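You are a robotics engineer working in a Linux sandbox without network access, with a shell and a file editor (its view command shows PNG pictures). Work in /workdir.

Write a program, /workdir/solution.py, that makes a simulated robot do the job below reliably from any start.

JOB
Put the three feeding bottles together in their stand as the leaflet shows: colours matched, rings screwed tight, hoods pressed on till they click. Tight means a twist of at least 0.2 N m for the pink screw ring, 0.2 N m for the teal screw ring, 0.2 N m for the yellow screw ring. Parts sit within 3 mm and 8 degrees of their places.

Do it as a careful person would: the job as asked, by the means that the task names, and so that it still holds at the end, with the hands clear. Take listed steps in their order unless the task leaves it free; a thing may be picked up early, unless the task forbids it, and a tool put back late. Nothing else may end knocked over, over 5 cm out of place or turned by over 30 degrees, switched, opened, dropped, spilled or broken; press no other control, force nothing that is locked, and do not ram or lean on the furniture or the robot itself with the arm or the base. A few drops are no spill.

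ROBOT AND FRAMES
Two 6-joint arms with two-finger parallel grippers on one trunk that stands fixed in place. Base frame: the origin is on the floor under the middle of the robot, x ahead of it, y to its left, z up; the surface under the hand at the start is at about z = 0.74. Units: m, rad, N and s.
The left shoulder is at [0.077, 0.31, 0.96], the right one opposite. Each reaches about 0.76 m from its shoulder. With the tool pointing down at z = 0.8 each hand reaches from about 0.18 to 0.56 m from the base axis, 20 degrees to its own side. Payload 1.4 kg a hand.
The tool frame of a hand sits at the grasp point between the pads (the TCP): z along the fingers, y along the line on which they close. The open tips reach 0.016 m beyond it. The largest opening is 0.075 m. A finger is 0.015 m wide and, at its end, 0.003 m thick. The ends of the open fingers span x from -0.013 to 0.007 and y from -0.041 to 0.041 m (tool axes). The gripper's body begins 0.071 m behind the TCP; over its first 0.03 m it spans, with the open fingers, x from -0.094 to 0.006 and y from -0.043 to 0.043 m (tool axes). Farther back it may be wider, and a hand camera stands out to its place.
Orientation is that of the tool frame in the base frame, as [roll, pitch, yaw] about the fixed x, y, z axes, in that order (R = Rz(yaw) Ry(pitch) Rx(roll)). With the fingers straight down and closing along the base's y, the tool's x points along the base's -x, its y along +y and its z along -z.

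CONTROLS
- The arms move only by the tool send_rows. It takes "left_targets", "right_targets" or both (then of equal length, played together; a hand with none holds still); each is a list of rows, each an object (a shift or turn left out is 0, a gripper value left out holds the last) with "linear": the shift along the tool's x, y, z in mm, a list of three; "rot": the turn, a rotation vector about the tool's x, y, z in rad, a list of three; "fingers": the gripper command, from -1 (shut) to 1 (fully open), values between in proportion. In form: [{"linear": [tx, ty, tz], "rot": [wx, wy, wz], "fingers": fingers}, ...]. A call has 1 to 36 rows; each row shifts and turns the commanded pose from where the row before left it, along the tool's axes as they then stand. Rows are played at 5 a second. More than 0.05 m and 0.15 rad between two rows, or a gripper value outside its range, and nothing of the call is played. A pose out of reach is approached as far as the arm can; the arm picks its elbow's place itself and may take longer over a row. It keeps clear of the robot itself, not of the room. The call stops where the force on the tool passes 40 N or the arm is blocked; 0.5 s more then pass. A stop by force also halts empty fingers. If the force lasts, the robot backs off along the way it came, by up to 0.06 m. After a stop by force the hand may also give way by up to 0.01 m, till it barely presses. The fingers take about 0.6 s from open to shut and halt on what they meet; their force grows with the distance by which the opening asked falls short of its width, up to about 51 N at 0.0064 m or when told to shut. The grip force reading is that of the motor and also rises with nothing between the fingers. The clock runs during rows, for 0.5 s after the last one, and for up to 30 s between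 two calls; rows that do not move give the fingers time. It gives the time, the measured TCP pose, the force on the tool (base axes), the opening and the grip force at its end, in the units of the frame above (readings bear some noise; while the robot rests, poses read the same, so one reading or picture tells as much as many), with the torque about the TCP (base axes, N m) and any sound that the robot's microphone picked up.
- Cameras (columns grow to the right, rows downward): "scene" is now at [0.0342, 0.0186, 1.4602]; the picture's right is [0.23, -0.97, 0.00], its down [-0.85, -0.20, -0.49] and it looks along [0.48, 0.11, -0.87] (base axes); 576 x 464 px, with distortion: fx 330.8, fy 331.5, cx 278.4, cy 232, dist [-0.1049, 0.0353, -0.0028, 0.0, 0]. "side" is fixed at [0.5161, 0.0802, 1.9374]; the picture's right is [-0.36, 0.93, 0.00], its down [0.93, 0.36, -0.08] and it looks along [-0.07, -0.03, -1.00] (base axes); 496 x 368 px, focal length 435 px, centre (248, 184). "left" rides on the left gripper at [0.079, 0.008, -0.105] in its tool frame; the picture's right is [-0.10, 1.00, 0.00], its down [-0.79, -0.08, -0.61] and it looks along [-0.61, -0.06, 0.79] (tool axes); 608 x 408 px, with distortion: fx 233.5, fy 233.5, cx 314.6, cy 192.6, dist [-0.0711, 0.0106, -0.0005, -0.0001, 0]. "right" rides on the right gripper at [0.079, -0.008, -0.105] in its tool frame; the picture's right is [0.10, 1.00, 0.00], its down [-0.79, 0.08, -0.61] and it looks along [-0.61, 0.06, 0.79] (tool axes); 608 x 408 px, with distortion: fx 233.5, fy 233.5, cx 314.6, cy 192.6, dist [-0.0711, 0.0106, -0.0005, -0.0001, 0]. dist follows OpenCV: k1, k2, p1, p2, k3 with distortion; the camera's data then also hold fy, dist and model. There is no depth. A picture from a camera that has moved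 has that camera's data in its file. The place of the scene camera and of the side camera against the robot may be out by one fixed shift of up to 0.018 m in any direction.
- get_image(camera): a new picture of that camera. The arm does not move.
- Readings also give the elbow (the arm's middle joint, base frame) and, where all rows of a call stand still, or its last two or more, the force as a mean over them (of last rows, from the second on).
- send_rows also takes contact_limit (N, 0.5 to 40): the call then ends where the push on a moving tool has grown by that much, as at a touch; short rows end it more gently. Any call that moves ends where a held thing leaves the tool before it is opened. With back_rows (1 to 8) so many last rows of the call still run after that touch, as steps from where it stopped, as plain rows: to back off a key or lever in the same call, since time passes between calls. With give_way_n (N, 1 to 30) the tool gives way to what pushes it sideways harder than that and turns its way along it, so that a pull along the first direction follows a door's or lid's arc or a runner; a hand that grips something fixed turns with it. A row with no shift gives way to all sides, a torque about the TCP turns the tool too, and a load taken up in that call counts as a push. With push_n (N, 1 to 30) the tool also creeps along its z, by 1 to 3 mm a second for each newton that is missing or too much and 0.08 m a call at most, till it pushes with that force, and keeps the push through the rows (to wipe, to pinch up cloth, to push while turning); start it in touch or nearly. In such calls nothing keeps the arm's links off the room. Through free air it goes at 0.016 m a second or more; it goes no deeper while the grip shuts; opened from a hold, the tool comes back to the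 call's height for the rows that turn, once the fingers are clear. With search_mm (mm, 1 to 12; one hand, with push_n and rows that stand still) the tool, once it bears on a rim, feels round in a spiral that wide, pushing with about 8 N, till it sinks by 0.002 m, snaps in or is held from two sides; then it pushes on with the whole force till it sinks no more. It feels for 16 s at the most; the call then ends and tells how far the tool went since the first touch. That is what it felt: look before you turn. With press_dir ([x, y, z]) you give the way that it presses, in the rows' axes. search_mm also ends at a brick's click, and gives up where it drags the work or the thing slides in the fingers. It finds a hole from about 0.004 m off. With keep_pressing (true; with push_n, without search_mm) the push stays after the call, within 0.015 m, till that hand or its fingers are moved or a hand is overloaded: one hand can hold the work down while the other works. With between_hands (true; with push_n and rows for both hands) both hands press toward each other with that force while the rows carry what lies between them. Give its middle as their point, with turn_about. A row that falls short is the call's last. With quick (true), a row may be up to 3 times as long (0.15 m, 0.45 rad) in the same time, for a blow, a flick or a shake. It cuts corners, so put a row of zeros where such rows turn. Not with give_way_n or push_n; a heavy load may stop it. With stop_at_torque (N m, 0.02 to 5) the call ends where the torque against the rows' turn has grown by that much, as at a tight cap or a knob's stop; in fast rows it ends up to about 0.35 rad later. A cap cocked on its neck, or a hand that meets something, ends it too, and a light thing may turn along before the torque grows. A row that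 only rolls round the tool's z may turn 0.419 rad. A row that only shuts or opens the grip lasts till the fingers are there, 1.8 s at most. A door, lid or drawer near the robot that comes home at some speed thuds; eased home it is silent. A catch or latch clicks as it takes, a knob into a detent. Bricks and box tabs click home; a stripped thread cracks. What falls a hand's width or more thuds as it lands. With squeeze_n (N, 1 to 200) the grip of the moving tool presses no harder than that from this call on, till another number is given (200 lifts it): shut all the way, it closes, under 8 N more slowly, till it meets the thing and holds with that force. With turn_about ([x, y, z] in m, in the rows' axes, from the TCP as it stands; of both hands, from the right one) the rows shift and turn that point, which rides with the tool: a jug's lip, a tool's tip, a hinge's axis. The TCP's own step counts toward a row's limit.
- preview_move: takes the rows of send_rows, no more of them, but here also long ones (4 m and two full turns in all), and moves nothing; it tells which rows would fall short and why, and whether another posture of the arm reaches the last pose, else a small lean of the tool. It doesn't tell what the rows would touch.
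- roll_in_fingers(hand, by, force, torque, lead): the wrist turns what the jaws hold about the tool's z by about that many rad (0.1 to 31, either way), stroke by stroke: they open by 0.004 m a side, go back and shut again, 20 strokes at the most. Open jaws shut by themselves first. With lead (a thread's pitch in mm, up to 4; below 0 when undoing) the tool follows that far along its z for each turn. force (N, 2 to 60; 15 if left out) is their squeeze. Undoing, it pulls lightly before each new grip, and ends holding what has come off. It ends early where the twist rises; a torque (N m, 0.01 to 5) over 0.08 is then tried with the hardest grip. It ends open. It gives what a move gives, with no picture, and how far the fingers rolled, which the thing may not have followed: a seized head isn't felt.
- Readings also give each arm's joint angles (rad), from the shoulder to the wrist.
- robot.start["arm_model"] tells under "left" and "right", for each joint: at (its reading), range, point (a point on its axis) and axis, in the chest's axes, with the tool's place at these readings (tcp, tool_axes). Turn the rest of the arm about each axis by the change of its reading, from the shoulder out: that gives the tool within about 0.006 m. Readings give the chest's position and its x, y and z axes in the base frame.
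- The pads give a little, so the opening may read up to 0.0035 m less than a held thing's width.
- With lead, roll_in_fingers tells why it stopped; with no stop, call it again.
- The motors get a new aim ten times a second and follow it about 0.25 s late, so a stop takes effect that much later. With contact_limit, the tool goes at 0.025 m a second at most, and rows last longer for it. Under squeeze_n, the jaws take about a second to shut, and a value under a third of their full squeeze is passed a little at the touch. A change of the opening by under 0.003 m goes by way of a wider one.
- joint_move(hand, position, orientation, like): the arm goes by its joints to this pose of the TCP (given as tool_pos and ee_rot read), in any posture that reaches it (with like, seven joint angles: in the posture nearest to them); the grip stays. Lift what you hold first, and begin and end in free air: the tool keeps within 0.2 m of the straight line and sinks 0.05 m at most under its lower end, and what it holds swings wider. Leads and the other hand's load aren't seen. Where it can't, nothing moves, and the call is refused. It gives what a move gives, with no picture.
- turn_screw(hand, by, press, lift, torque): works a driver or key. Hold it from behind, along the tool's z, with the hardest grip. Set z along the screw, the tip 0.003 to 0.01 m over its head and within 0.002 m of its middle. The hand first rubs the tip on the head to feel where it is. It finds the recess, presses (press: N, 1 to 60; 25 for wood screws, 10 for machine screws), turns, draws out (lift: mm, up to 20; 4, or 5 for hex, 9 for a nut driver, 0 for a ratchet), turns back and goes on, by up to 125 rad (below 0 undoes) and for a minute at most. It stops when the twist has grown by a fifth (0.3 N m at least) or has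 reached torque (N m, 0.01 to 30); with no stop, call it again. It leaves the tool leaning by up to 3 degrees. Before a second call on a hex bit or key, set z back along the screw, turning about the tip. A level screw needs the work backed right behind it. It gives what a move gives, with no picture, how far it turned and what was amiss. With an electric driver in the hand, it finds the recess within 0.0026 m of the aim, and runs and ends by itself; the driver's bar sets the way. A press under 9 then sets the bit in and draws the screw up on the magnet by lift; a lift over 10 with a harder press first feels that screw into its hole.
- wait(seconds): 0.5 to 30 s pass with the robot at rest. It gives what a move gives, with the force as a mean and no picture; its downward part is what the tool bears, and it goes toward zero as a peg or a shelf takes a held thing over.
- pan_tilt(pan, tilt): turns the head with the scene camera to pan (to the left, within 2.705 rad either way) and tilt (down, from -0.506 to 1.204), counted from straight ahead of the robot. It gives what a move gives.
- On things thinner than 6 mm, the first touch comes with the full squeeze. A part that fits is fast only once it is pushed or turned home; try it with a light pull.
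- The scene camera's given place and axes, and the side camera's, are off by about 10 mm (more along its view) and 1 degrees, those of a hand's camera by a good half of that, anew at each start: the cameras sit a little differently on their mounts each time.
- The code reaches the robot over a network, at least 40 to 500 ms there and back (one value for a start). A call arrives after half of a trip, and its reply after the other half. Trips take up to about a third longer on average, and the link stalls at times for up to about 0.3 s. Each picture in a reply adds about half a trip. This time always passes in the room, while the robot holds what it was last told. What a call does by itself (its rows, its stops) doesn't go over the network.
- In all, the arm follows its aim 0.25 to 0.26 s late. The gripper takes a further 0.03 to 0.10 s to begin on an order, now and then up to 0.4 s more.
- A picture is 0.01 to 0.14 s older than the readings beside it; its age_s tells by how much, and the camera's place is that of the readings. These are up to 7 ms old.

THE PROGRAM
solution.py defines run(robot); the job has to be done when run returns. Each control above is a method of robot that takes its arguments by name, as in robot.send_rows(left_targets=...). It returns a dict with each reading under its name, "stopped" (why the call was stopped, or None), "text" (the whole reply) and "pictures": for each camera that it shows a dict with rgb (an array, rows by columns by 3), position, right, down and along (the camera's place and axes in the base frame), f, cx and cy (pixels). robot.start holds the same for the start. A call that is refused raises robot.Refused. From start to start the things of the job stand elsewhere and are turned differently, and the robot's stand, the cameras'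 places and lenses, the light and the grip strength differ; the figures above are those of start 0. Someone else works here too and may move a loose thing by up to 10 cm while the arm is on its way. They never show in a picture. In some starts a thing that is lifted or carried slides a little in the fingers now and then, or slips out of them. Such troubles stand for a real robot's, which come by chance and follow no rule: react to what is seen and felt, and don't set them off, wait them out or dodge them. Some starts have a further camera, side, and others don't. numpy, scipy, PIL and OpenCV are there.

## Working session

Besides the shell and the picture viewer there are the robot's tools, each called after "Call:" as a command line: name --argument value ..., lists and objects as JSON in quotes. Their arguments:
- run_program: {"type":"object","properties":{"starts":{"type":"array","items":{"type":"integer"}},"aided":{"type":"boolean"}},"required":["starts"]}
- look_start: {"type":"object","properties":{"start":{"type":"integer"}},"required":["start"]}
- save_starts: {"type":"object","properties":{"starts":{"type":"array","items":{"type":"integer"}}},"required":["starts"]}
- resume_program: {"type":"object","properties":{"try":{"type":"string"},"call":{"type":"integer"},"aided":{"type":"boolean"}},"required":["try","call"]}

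Start 0 reads:
clock: 0.0
left_tool_pos: [0.2698, 0.4555, 0.9925]
left_ee_rot: [3.131, -0.004, -3.139]
left_force: [-0.7, -0.3, -0.2]
left_wrist_torque: [0.02, 0.02, 0.0]
left_finger_gap: 0.0749
left_grip_force: 0.1
left_joint angles: [-0.545, 0.094, 0.0, 1.677, 1.367, 1.581, -0.539]
left_elbow: [0.0989, 0.3229, 1.2229]
right_tool_pos: [0.2937, -0.158, 0.9971]
right_ee_rot: [3.133, 0.002, -3.14]
right_force: [0.0, -0.6, -0.6]
right_wrist_torque: [-0.01, 0.0, 0.02]
right_finger_gap: 0.0749
right_grip_force: 0.1
right_joint angles: [0.469, 0.148, 0.0, 1.599, 1.389, 1.564, 0.468]
right_elbow: [0.112, -0.273, 1.2209]
chest position: [-0.0001, -0.0001, 0.9599]
chest axes: [[1.0, -0.0002, 0.0], [0.0002, 1.0, 0.0], [0.0, 0.0, 1.0]]
head pan, tilt: [0.229, 1.056]
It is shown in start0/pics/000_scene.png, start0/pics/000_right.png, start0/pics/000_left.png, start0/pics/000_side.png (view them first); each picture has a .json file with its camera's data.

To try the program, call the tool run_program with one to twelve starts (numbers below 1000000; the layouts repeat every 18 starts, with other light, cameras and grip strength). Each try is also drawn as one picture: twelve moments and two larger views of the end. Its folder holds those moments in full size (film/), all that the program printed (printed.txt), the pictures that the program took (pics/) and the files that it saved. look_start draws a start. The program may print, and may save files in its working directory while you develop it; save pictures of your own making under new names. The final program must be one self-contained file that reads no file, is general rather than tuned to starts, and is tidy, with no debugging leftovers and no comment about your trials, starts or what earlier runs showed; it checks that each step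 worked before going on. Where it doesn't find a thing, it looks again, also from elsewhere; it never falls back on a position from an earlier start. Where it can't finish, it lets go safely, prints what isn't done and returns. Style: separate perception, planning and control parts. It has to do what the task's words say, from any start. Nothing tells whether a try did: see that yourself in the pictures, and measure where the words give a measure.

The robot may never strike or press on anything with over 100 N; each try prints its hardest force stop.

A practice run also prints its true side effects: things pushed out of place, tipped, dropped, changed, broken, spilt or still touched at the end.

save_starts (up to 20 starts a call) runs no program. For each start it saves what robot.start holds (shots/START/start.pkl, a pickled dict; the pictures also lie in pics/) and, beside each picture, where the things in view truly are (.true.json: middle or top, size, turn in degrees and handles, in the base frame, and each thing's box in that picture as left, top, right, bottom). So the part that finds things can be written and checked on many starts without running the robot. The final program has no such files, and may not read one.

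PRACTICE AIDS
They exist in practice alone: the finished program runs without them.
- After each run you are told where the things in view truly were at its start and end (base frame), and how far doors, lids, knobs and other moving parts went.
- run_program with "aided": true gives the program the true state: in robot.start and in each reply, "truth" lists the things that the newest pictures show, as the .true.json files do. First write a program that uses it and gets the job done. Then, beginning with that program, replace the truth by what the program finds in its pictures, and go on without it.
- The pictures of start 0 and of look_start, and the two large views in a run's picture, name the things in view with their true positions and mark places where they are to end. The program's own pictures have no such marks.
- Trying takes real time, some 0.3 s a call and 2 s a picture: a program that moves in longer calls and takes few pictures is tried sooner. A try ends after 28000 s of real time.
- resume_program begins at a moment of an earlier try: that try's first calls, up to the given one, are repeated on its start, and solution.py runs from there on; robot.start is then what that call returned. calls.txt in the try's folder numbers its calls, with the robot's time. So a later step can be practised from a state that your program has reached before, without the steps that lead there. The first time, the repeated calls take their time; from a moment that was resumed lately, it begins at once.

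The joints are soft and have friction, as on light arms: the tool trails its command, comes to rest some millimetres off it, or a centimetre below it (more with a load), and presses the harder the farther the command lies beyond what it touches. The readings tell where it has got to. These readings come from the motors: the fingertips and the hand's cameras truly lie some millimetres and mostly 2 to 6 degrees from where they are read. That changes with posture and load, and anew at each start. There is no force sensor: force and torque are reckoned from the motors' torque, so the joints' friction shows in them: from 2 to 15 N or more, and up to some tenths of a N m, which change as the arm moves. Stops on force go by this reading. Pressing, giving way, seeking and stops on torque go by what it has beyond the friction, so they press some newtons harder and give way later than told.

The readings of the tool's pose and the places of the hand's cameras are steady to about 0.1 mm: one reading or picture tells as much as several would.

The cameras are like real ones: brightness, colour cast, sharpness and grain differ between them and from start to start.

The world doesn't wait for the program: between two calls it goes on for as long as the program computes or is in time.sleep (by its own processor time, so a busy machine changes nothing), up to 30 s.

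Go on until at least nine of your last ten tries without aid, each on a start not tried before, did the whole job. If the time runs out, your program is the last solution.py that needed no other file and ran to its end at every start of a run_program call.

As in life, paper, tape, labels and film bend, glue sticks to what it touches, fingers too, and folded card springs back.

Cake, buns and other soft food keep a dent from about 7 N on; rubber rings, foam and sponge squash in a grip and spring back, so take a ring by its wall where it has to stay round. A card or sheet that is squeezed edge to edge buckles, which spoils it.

```bash
cd /workdir; ls -laR . | head -50; for f in start0/pics/*.json; do echo $f; cat $f; echo; done; nproc; free -g; python3 -c "import cv2, scipy, numpy; print(cv2.__version__, scipy.__version__, numpy.__version__)"
```

```text
.:
total 16
drwxr-xr-x  4 agent agent 4096 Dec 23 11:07 .
drwxr-xr-x 22 root  root  4096 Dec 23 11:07 ..
drwxr-xr-x  2 agent agent 4096 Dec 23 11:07 pics
drwxr-xr-x  3 agent agent 4096 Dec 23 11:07 start0

./pics:
total 8
drwxr-xr-x 2 agent agent 4096 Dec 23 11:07 .
drwxr-xr-x 4 agent agent 4096 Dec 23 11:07 ..

./start0:
total 12
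drwxr-xr-x 3 agent agent 4096 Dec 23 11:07 .
drwxr-xr-x 4 agent agent 4096 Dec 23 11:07 ..
drwxr-xr-x 2 agent agent 4096 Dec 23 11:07 pics

./start0/pics:
total 1284
drwxr-xr-x 2 agent agent   4096 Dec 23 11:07 .
drwxr-xr-x 3 agent agent   4096 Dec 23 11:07 ..
-rw-r--r-- 1 agent agent    278 Jan  1  1970 000_left.json
-rw-r--r-- 1 agent agent 326665 Jan  1  1970 000_left.png
-rw-r--r-- 1 agent agent    277 Jan  1  1970 000_right.json
-rw-r--r-- 1 agent agent 319139 Jan  1  1970 000_right.png
-rw-r--r-- 1 agent agent    273 Jan  1  1970 000_scene.json
-rw-r--r-- 1 agent agent 350278 Jan  1  1970 000_scene.png
-rw-r--r-- 1 agent agent    197 Jan  1  1970 000_side.json
-rw-r--r-- 1 agent agent 286763 Jan  1  1970 000_side.png
start0/pics/000_left.json
{"position": [0.1904, 0.4617, 1.0978], "right": [0.0933, 0.9956, 0.0112], "down": [0.7894, -0.0808, 0.6086], "along": [0.6068, -0.048, -0.7934], "f": 233.5, "cx": 314.6, "cy": 192.6, "fy": 233.5, "dist": [-0.0711, 0.0106, -0.0005, -0.0001, 0], "model": "radial", "age_s": 0.029}
start0/pics/000_right.json
{"position": [0.2153, -0.1665, 1.1014], "right": [-0.0986, 0.9951, 0.0092], "down": [0.786, 0.0722, 0.614], "along": [0.6103, 0.0678, -0.7893], "f": 233.5, "cx": 314.6, "cy": 192.6, "fy": 233.5, "dist": [-0.0711, 0.0106, -0.0005, -0.0001, 0], "model": "radial", "age_s": 0.032}
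start0/pics/000_scene.json
{"position": [0.0342, 0.0186, 1.4602], "right": [0.2265, -0.974, 0.0], "down": [-0.8477, -0.1971, -0.4926], "along": [0.4798, 0.1115, -0.8703], "f": 330.8, "cx": 278.4, "cy": 232.0, "fy": 331.5, "dist": [-0.1049, 0.0353, -0.0028, 0.0, 0], "model": "radial", "age_s": 0.038}
start0/pics/000_side.json
{"position": [0.5161, 0.0802, 1.9374], "right": [-0.3636, 0.9315, 0.0], "down": [0.9289, 0.3626, -0.0757], "along": [-0.0705, -0.0275, -0.9971], "f": 434.8, "cx": 248.0, "cy": 184.0, "age_s": 0.05}
2
               total        used        free      shared  buff/cache   available
Mem:               3           0           3           0           0           3
Swap:              0           0           0
4.12.0 1.16.1 2.3.5
```

View /workdir/start0/pics/000_scene.png

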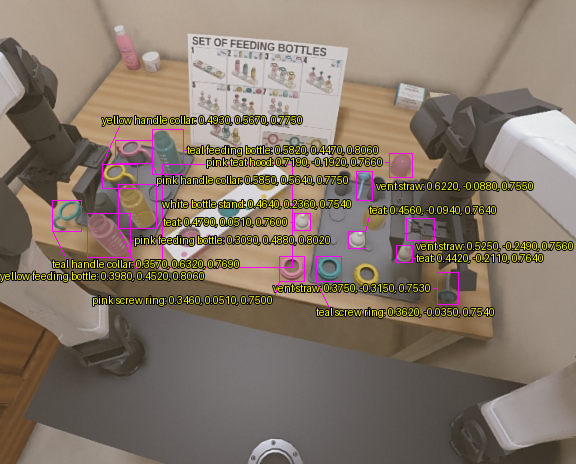

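View /workdir/start0/pics/000_right.png

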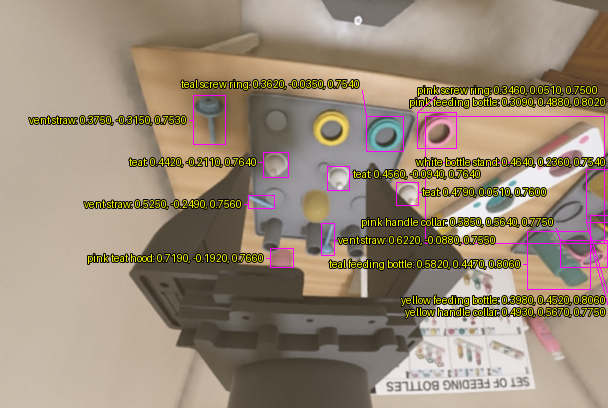

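View /workdir/start0/pics/000_left.png

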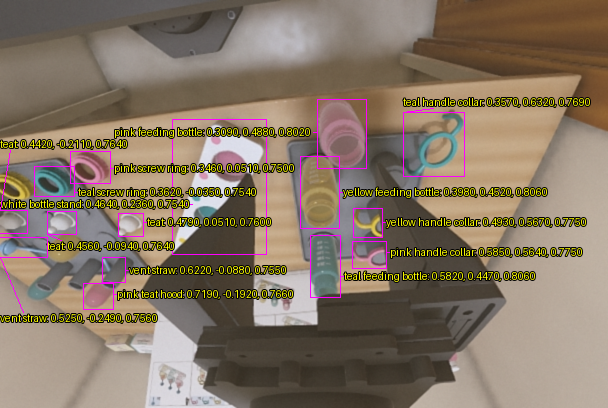

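View /workdir/start0/pics/000_side.png

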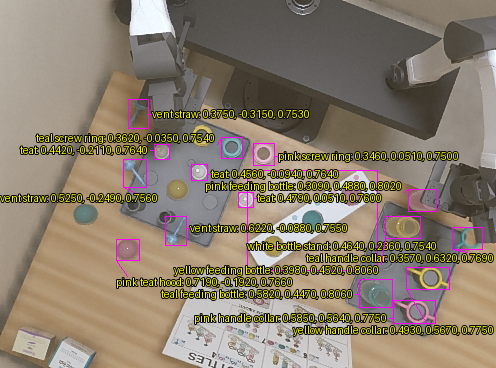

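Call:
save_starts --starts '[0,1,2,3,4,5,6,7,8,9,10,11,12,13,14,15,16,17]'

```text
shots/0: start.pkl, pics/000_scene.true.json, pics/000_right.true.json, pics/000_left.true.json, pics/000_side.true.json
shots/1: start.pkl, pics/000_scene.true.json, pics/000_right.true.json, pics/000_left.true.json, pics/000_side.true.json
shots/2: start.pkl, pics/000_scene.true.json, pics/000_right.true.json, pics/000_left.true.json, pics/000_side.true.json
shots/3: start.pkl, pics/000_scene.true.json, pics/000_right.true.json, pics/000_left.true.json, pics/000_side.true.json
shots/4: start.pkl, pics/000_scene.true.json, pics/000_right.true.json, pics/000_left.true.json, pics/000_side.true.json
shots/5: start.pkl, pics/000_scene.true.json, pics/000_right.true.json, pics/000_left.true.json, pics/000_side.true.json
shots/6: start.pkl, pics/000_scene.true.json, pics/000_right.true.json, pics/000_left.true.json, pics/000_side.true.json
shots/7: start.pkl, pics/000_scene.true.json, pics/000_right.true.json, pics/000_left.true.json, pics/000_side.true.json
shots/8: start.pkl, pics/000_scene.true.json, pics/000_right.true.json, pics/000_left.true.json, pics/000_side.true.json
shots/9: start.pkl, pics/000_scene.true.json, pics/000_right.true.json, pics/000_left.true.json, pics/000_side.true.json
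shots/10: start.pkl, pics/000_scene.true.json, pics/000_right.true.json, pics/000_left.true.json, pics/000_side.true.json
shots/11: start.pkl, pics/000_scene.true.json, pics/000_right.true.json, pics/000_left.true.json, pics/000_side.true.json
shots/12: start.pkl, pics/000_scene.true.json, pics/000_right.true.json, pics/000_left.true.json, pics/000_side.true.json
shots/13: start.pkl, pics/000_scene.true.json, pics/000_right.true.json, pics/000_left.true.json, pics/000_side.true.json
shots/14: start.pkl, pics/000_scene.true.json, pics/000_right.true.json, pics/000_left.true.json, pics/000_side.true.json
shots/15: start.pkl, pics/000_scene.true.json, pics/000_right.true.json, pics/000_left.true.json, pics/000_side.true.json
shots/16: start.pkl, pics/000_scene.true.json, pics/000_right.true.json, pics/000_left.true.json, pics/000_side.true.json
shots/17: start.pkl, pics/000_scene.true.json, pics/000_right.true.json, pics/000_left.true.json, pics/000_side.true.json
```

```bash
cd /workdir; ls -la shots/0 shots/0/pics; cat shots/0/pics/000_scene.true.json; echo; cat shots/0/pics/000_side.true.json; python3 -c "
import pickle
d=pickle.load(open('shots/0/start.pkl','rb'))
for k,v in d.items():
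    if k=='pictures':
        for c,p in v.items(): print(c,{a:(b.shape if hasattr(b,'shape') else b) for a,b in p.items()})
    else: print(k,v)
"; pip list 2>/dev/null
```

```text
shots/0:
total 2792
drwxr-xr-x  3 agent agent    4096 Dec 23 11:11 .
drwxr-xr-x 20 agent agent    4096 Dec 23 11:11 ..
drwxr-xr-x  2 agent agent    4096 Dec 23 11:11 pics
-rw-r--r--  1 agent agent 2843200 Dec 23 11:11 start.pkl

shots/0/pics:
total 1224
drwxr-xr-x 2 agent agent   4096 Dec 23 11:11 .
drwxr-xr-x 3 agent agent   4096 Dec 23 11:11 ..
-rw-r--r-- 1 agent agent    278 Jan  1  1970 000_left.json
-rw-r--r-- 1 agent agent 306950 Jan  1  1970 000_left.png
-rw-r--r-- 1 agent agent   2789 Jan  1  1970 000_left.true.json
-rw-r--r-- 1 agent agent    277 Jan  1  1970 000_right.json
-rw-r--r-- 1 agent agent 297857 Jan  1  1970 000_right.png
-rw-r--r-- 1 agent agent   2799 Jan  1  1970 000_right.true.json
-rw-r--r-- 1 agent agent    273 Jan  1  1970 000_scene.json
-rw-r--r-- 1 agent agent 332905 Jan  1  1970 000_scene.png
-rw-r--r-- 1 agent agent   2826 Jan  1  1970 000_scene.true.json
-rw-r--r-- 1 agent agent    197 Jan  1  1970 000_side.json
-rw-r--r-- 1 agent agent 267177 Jan  1  1970 000_side.png
-rw-r--r-- 1 agent agent   2828 Jan  1  1970 000_side.true.json
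{"time_s": 0.0, "things": [{"name": "white bottle stand", "centre": [0.464, 0.236, 0.754], "size": [0.37, 0.085, 0.028], "yaw": -35.0, "tilt": 0, "foot_top_z": [0.74, 0.768], "box": [162, 164, 292, 267]}, {"name": "pink feeding bottle", "centre": [0.309, 0.488, 0.802], "size": [0.056, 0.056, 0.124], "yaw": -28.0, "tilt": 0, "foot_top_z": [0.74, 0.864], "box": [87, 213, 130, 257]}, {"name": "pink handle collar", "centre": [0.585, 0.564, 0.775], "size": [0.114, 0.056, 0.056], "yaw": -92.0, "tilt": 0, "foot_top_z": [0.747, 0.803], "box": [115, 140, 152, 163]}, {"name": "vent straw", "centre": [0.622, -0.088, 0.755], "size": [0.042, 0.042, 0.082], "yaw": 74.0, "tilt": 80, "foot_top_z": [0.718, 0.792], "box": [356, 171, 372, 200]}, {"name": "teat", "centre": [0.479, 0.051, 0.76], "size": [0.042, 0.042, 0.04], "yaw": 168.0, "tilt": 0, "foot_top_z": [0.74, 0.78], "box": [294, 213, 310, 230]}, {"name": "teal feeding bottle", "centre": [0.582, 0.447, 0.806], "size": [0.056, 0.056, 0.124], "yaw": -92.0, "tilt": 0, "foot_top_z": [0.744, 0.868], "box": [152, 129, 183, 174]}, {"name": "teal handle collar", "centre": [0.357, 0.632, 0.769], "size": [0.114, 0.056, 0.056], "yaw": 142.0, "tilt": 3, "foot_top_z": [0.738, 0.8], "box": [52, 200, 81, 231]}, {"name": "vent straw", "centre": [0.375, -0.315, 0.753], "size": [0.042, 0.042, 0.082], "yaw": -102.0, "tilt": 76, "foot_top_z": [0.718, 0.788], "box": [437, 272, 458, 304]}, {"name": "teat", "centre": [0.456, -0.094, 0.764], "size": [0.042, 0.042, 0.04], "yaw": 96.0, "tilt": 0, "foot_top_z": [0.744, 0.784], "box": [348, 231, 365, 248]}, {"name": "yellow feeding bottle", "centre": [0.398, 0.452, 0.806], "size": [0.056, 0.056, 0.124], "yaw": -92.0, "tilt": 0, "foot_top_z": [0.744, 0.868], "box": [118, 184, 156, 228]}, {"name": "yellow handle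 collar", "centre": [0.493, 0.567, 0.775], "size": [0.114, 0.056, 0.056], "yaw": -92.0, "tilt": 0, "foot_top_z": [0.747, 0.803], "box": [102, 164, 137, 188]}, {"name": "vent straw", "centre": [0.525, -0.249, 0.756], "size": [0.042, 0.042, 0.082], "yaw": -34.0, "tilt": 82, "foot_top_z": [0.724, 0.788], "box": [406, 218, 434, 240]}, {"name": "teat", "centre": [0.442, -0.211, 0.764], "size": [0.042, 0.042, 0.04], "yaw": -90.0, "tilt": 0, "foot_top_z": [0.744, 0.784], "box": [396, 245, 412, 262]}, {"name": "pink screw ring", "centre": [0.346, 0.051, 0.75], "size": [0.057, 0.057, 0.02], "yaw": 179.0, "tilt": 0, "foot_top_z": [0.74, 0.76], "box": [279, 256, 304, 281]}, {"name": "pink teat hood", "centre": [0.719, -0.192, 0.766], "size": [0.056, 0.056, 0.052], "yaw": 28.0, "tilt": 0, "foot_top_z": [0.74, 0.792], "box": [389, 153, 412, 177]}, {"name": "teal screw ring", "centre": [0.362, -0.035, 0.754], "size": [0.057, 0.057, 0.02], "yaw": -90.0, "tilt": 0, "foot_top_z": [0.744, 0.764], "box": [316, 256, 341, 281]}]}
{"time_s": 0.0, "things": [{"name": "white bottle stand", "centre": [0.464, 0.236, 0.754], "size": [0.37, 0.085, 0.028], "yaw": -35.0, "tilt": 0, "foot_top_z": [0.74, 0.768], "box": [247, 170, 377, 270]}, {"name": "pink feeding bottle", "centre": [0.309, 0.488, 0.802], "size": [0.056, 0.056, 0.124], "yaw": -28.0, "tilt": 0, "foot_top_z": [0.74, 0.864], "box": [408, 189, 436, 211]}, {"name": "pink handle collar", "centre": [0.585, 0.564, 0.775], "size": [0.114, 0.056, 0.056], "yaw": -92.0, "tilt": 0, "foot_top_z": [0.747, 0.803], "box": [393, 300, 435, 323]}, {"name": "vent straw", "centre": [0.622, -0.088, 0.755], "size": [0.042, 0.042, 0.082], "yaw": 74.0, "tilt": 80, "foot_top_z": [0.718, 0.792], "box": [165, 216, 186, 245]}, {"name": "teat", "centre": [0.479, 0.051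, 0.76], "size": [0.042, 0.042, 0.04], "yaw": 168.0, "tilt": 0, "foot_top_z": [0.74, 0.78], "box": [238, 192, 253, 207]}, {"name": "teal feeding bottle", "centre": [0.582, 0.447, 0.806], "size": [0.056, 0.056, 0.124], "yaw": -92.0, "tilt": 0, "foot_top_z": [0.744, 0.868], "box": [359, 279, 392, 307]}, {"name": "teal handle collar", "centre": [0.357, 0.632, 0.769], "size": [0.114, 0.056, 0.056], "yaw": 142.0, "tilt": 3, "foot_top_z": [0.738, 0.8], "box": [452, 227, 482, 249]}, {"name": "vent straw", "centre": [0.375, -0.315, 0.753], "size": [0.042, 0.042, 0.082], "yaw": -102.0, "tilt": 76, "foot_top_z": [0.718, 0.788], "box": [128, 99, 148, 128]}, {"name": "teat", "centre": [0.456, -0.094, 0.764], "size": [0.042, 0.042, 0.04], "yaw": 96.0, "tilt": 0, "foot_top_z": [0.744, 0.784], "box": [191, 164, 207, 180]}, {"name": "yellow feeding bottle", "centre": [0.398, 0.452, 0.806], "size": [0.056, 0.056, 0.124], "yaw": -92.0, "tilt": 0, "foot_top_z": [0.744, 0.868], "box": [385, 216, 420, 238]}, {"name": "yellow handle collar", "centre": [0.493, 0.567, 0.775], "size": [0.114, 0.056, 0.056], "yaw": -92.0, "tilt": 0, "foot_top_z": [0.747, 0.803], "box": [406, 267, 449, 289]}, {"name": "vent straw", "centre": [0.525, -0.249, 0.756], "size": [0.042, 0.042, 0.082], "yaw": -34.0, "tilt": 82, "foot_top_z": [0.724, 0.788], "box": [123, 159, 146, 187]}, {"name": "teat", "centre": [0.442, -0.211, 0.764], "size": [0.042, 0.042, 0.04], "yaw": -90.0, "tilt": 0, "foot_top_z": [0.744, 0.784], "box": [154, 144, 169, 159]}, {"name": "pink screw ring", "centre": [0.346, 0.051, 0.75], "size": [0.057, 0.057, 0.02], "yaw": 179.0, "tilt": 0, "foot_top_z": [0.74, 0.76], "box": [253, 143, 274, 165]}, {"name": "pink teat hood", "centre": [0.719, -0.192, 0.766], "size": [0.056, 0.056, 0.052], "yaw": 28.0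, "tilt": 0, "foot_top_z": [0.74, 0.792], "box": [116, 239, 139, 260]}, {"name": "teal screw ring", "centre": [0.362, -0.035, 0.754], "size": [0.057, 0.057, 0.02], "yaw": -90.0, "tilt": 0, "foot_top_z": [0.744, 0.764], "box": [221, 137, 242, 158]}]}stopped None
text clock: 0.0
left_tool_pos: [0.2698, 0.4555, 0.9925]
left_ee_rot: [3.131, -0.004, -3.139]
left_force: [-0.7, -0.3, -0.2]
left_wrist_torque: [0.02, 0.02, 0.0]
left_finger_gap: 0.0749
left_grip_force: 0.1
left_joint angles: [-0.545, 0.094, 0.0, 1.677, 1.367, 1.581, -0.539]
left_elbow: [0.0989, 0.3229, 1.2229]
right_tool_pos: [0.2937, -0.158, 0.9971]
right_ee_rot: [3.133, 0.002, -3.14]
right_force: [0.0, -0.6, -0.6]
right_wrist_torque: [-0.01, 0.0, 0.02]
right_finger_gap: 0.0749
right_grip_force: 0.1
right_joint angles: [0.469, 0.148, 0.0, 1.599, 1.389, 1.564, 0.468]
right_elbow: [0.112, -0.273, 1.2209]
chest position: [-0.0001, -0.0001, 0.9599]
chest axes: [[1.0, -0.0002, 0.0], [0.0002, 1.0, 0.0], [0.0, 0.0, 1.0]]
head pan, tilt: [0.229, 1.056]
clock 0.0
left_tool_pos [0.2698, 0.4555, 0.9925]
left_ee_rot [3.131, -0.004, -3.139]
left_force [-0.7, -0.3, -0.2]
left_wrist_torque [0.02, 0.02, 0.0]
left_finger_gap 0.0749
left_grip_force 0.1
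left_joint angles [-0.545, 0.094, 0.0, 1.677, 1.367, 1.581, -0.539]
left_elbow [0.0989, 0.3229, 1.2229]
right_tool_pos [0.2937, -0.158, 0.9971]
right_ee_rot [3.133, 0.002, -3.14]
right_force [0.0, -0.6, -0.6]
right_wrist_torque [-0.01, 0.0, 0.02]
right_finger_gap 0.0749
right_grip_force 0.1
right_joint angles [0.469, 0.148, 0.0, 1.599, 1.389, 1.564, 0.468]
right_elbow [0.112, -0.273, 1.2209]
chest position [-0.0001, -0.0001, 0.9599]
chest axes [[1.0, -0.0002, 0.0], [0.0002, 1.0, 0.0], [0.0, 0.0, 1.0]]
head pan, tilt [0.229, 1.056]
scene {'position': (3,), 'right': (3,), 'down': (3,), 'along': (3,), 'f': 330.8, 'cx': 278.4, 'cy': 232.0, 'fy': 331.5, 'dist': (5,), 'model': 'radial', 'age_s': 0.038, 'rgb': (464, 576, 3)}
right {'position': (3,), 'right': (3,), 'down': (3,), 'along': (3,), 'f': 233.5, 'cx': 314.6, 'cy': 192.6, 'fy': 233.5, 'dist': (5,), 'model': 'radial', 'age_s': 0.032, 'rgb': (408, 608, 3)}
left {'position': (3,), 'right': (3,), 'down': (3,), 'along': (3,), 'f': 233.5, 'cx': 314.6, 'cy': 192.6, 'fy': 233.5, 'dist': (5,), 'model': 'radial', 'age_s': 0.029, 'rgb': (408, 608, 3)}
side {'position': (3,), 'right': (3,), 'down': (3,), 'along': (3,), 'f': 434.8, 'cx': 248.0, 'cy': 184.0, 'age_s': 0.05, 'rgb': (368, 496, 3)}
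arm_model {'left': {'at': [-0.54454, 0.0946, 0.0, 1.67779, 1.36589, 1.58197, -0.54018], 'range': [[-2.58309, 3.01942], [-1.53589, 2.05949], [0.0, 0.0], [0.03491, 3.05433], [-1.53589, 1.53589], [0.03491, 3.10669], [-2.05949, 2.05949]], 'point': [[0.06, 0.3, -0.0409], [0.0771, 0.3103, 0.0], [0.0771, 0.3103, 0.0], [0.0985, 0.3233, 0.2628], [0.314, 0.4538, 0.2725], [0.348, 0.4744, 0.1987], [0.3141, 0.4544, 0.1632]], 'axis': [[0.0, 0.0, -1.0], [-0.518, 0.8554, 0.0], [0.0, 0.0, 0.0], [-0.518, 0.8554, 0.0], [-0.518, 0.8554, 0.0], [0.8554, 0.518, 0.0033], [0.003, -0.0113, 0.9999]], 'slides': [False, False, False, False, False, False, False], 'tcp': [0.2697, 0.4557, 0.0324], 'tool_axes': [[-1.0, -0.0045, 0.003], [-0.0044, 0.9999, 0.0113], [-0.003, 0.0113, -0.9999]]}, 'right': {'at': [0.46932, 0.14765, 0.0, 1.59855, 1.38981, 1.56347, 0.46775], 'range': [[-2.58309, 3.01942], [-1.53589, 2.05949], [0.0, 0.0], [0.03491, 3.05433], [-1.53589, 1.53589], [0.03491, 3.10669], [-2.05949, 2.05949]], 'point': [[0.06, -0.3, -0.0409], [0.0778, -0.2909, 0.0], [0.0778, -0.2909, 0.0], [0.1125, -0.2734, 0.2611], [0.337, -0.1596, 0.2775], [0.3726, -0.1415, 0.2037], [0.3374, -0.1591, 0.1682]], 'axis': [[0.0, 0.0, 1.0], [-0.4522, 0.8919, 0.0], [0.0, 0.0, 0.0], [-0.4522, 0.8919, 0.0], [-0.4522, 0.8919, 0.0], [-0.8919, -0.4522, -0.0056], [0.0017, 0.0091, -1.0]], 'slides': [False, False, False, False, False, False, False], 'tcp': [0.2936, -0.1579, 0.0371], 'tool_axes': [[-1.0, -0.0015, -0.0017], [-0.0015, 1.0, 0.0091], [0.0017, 0.0091, -1.0]]}}
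```

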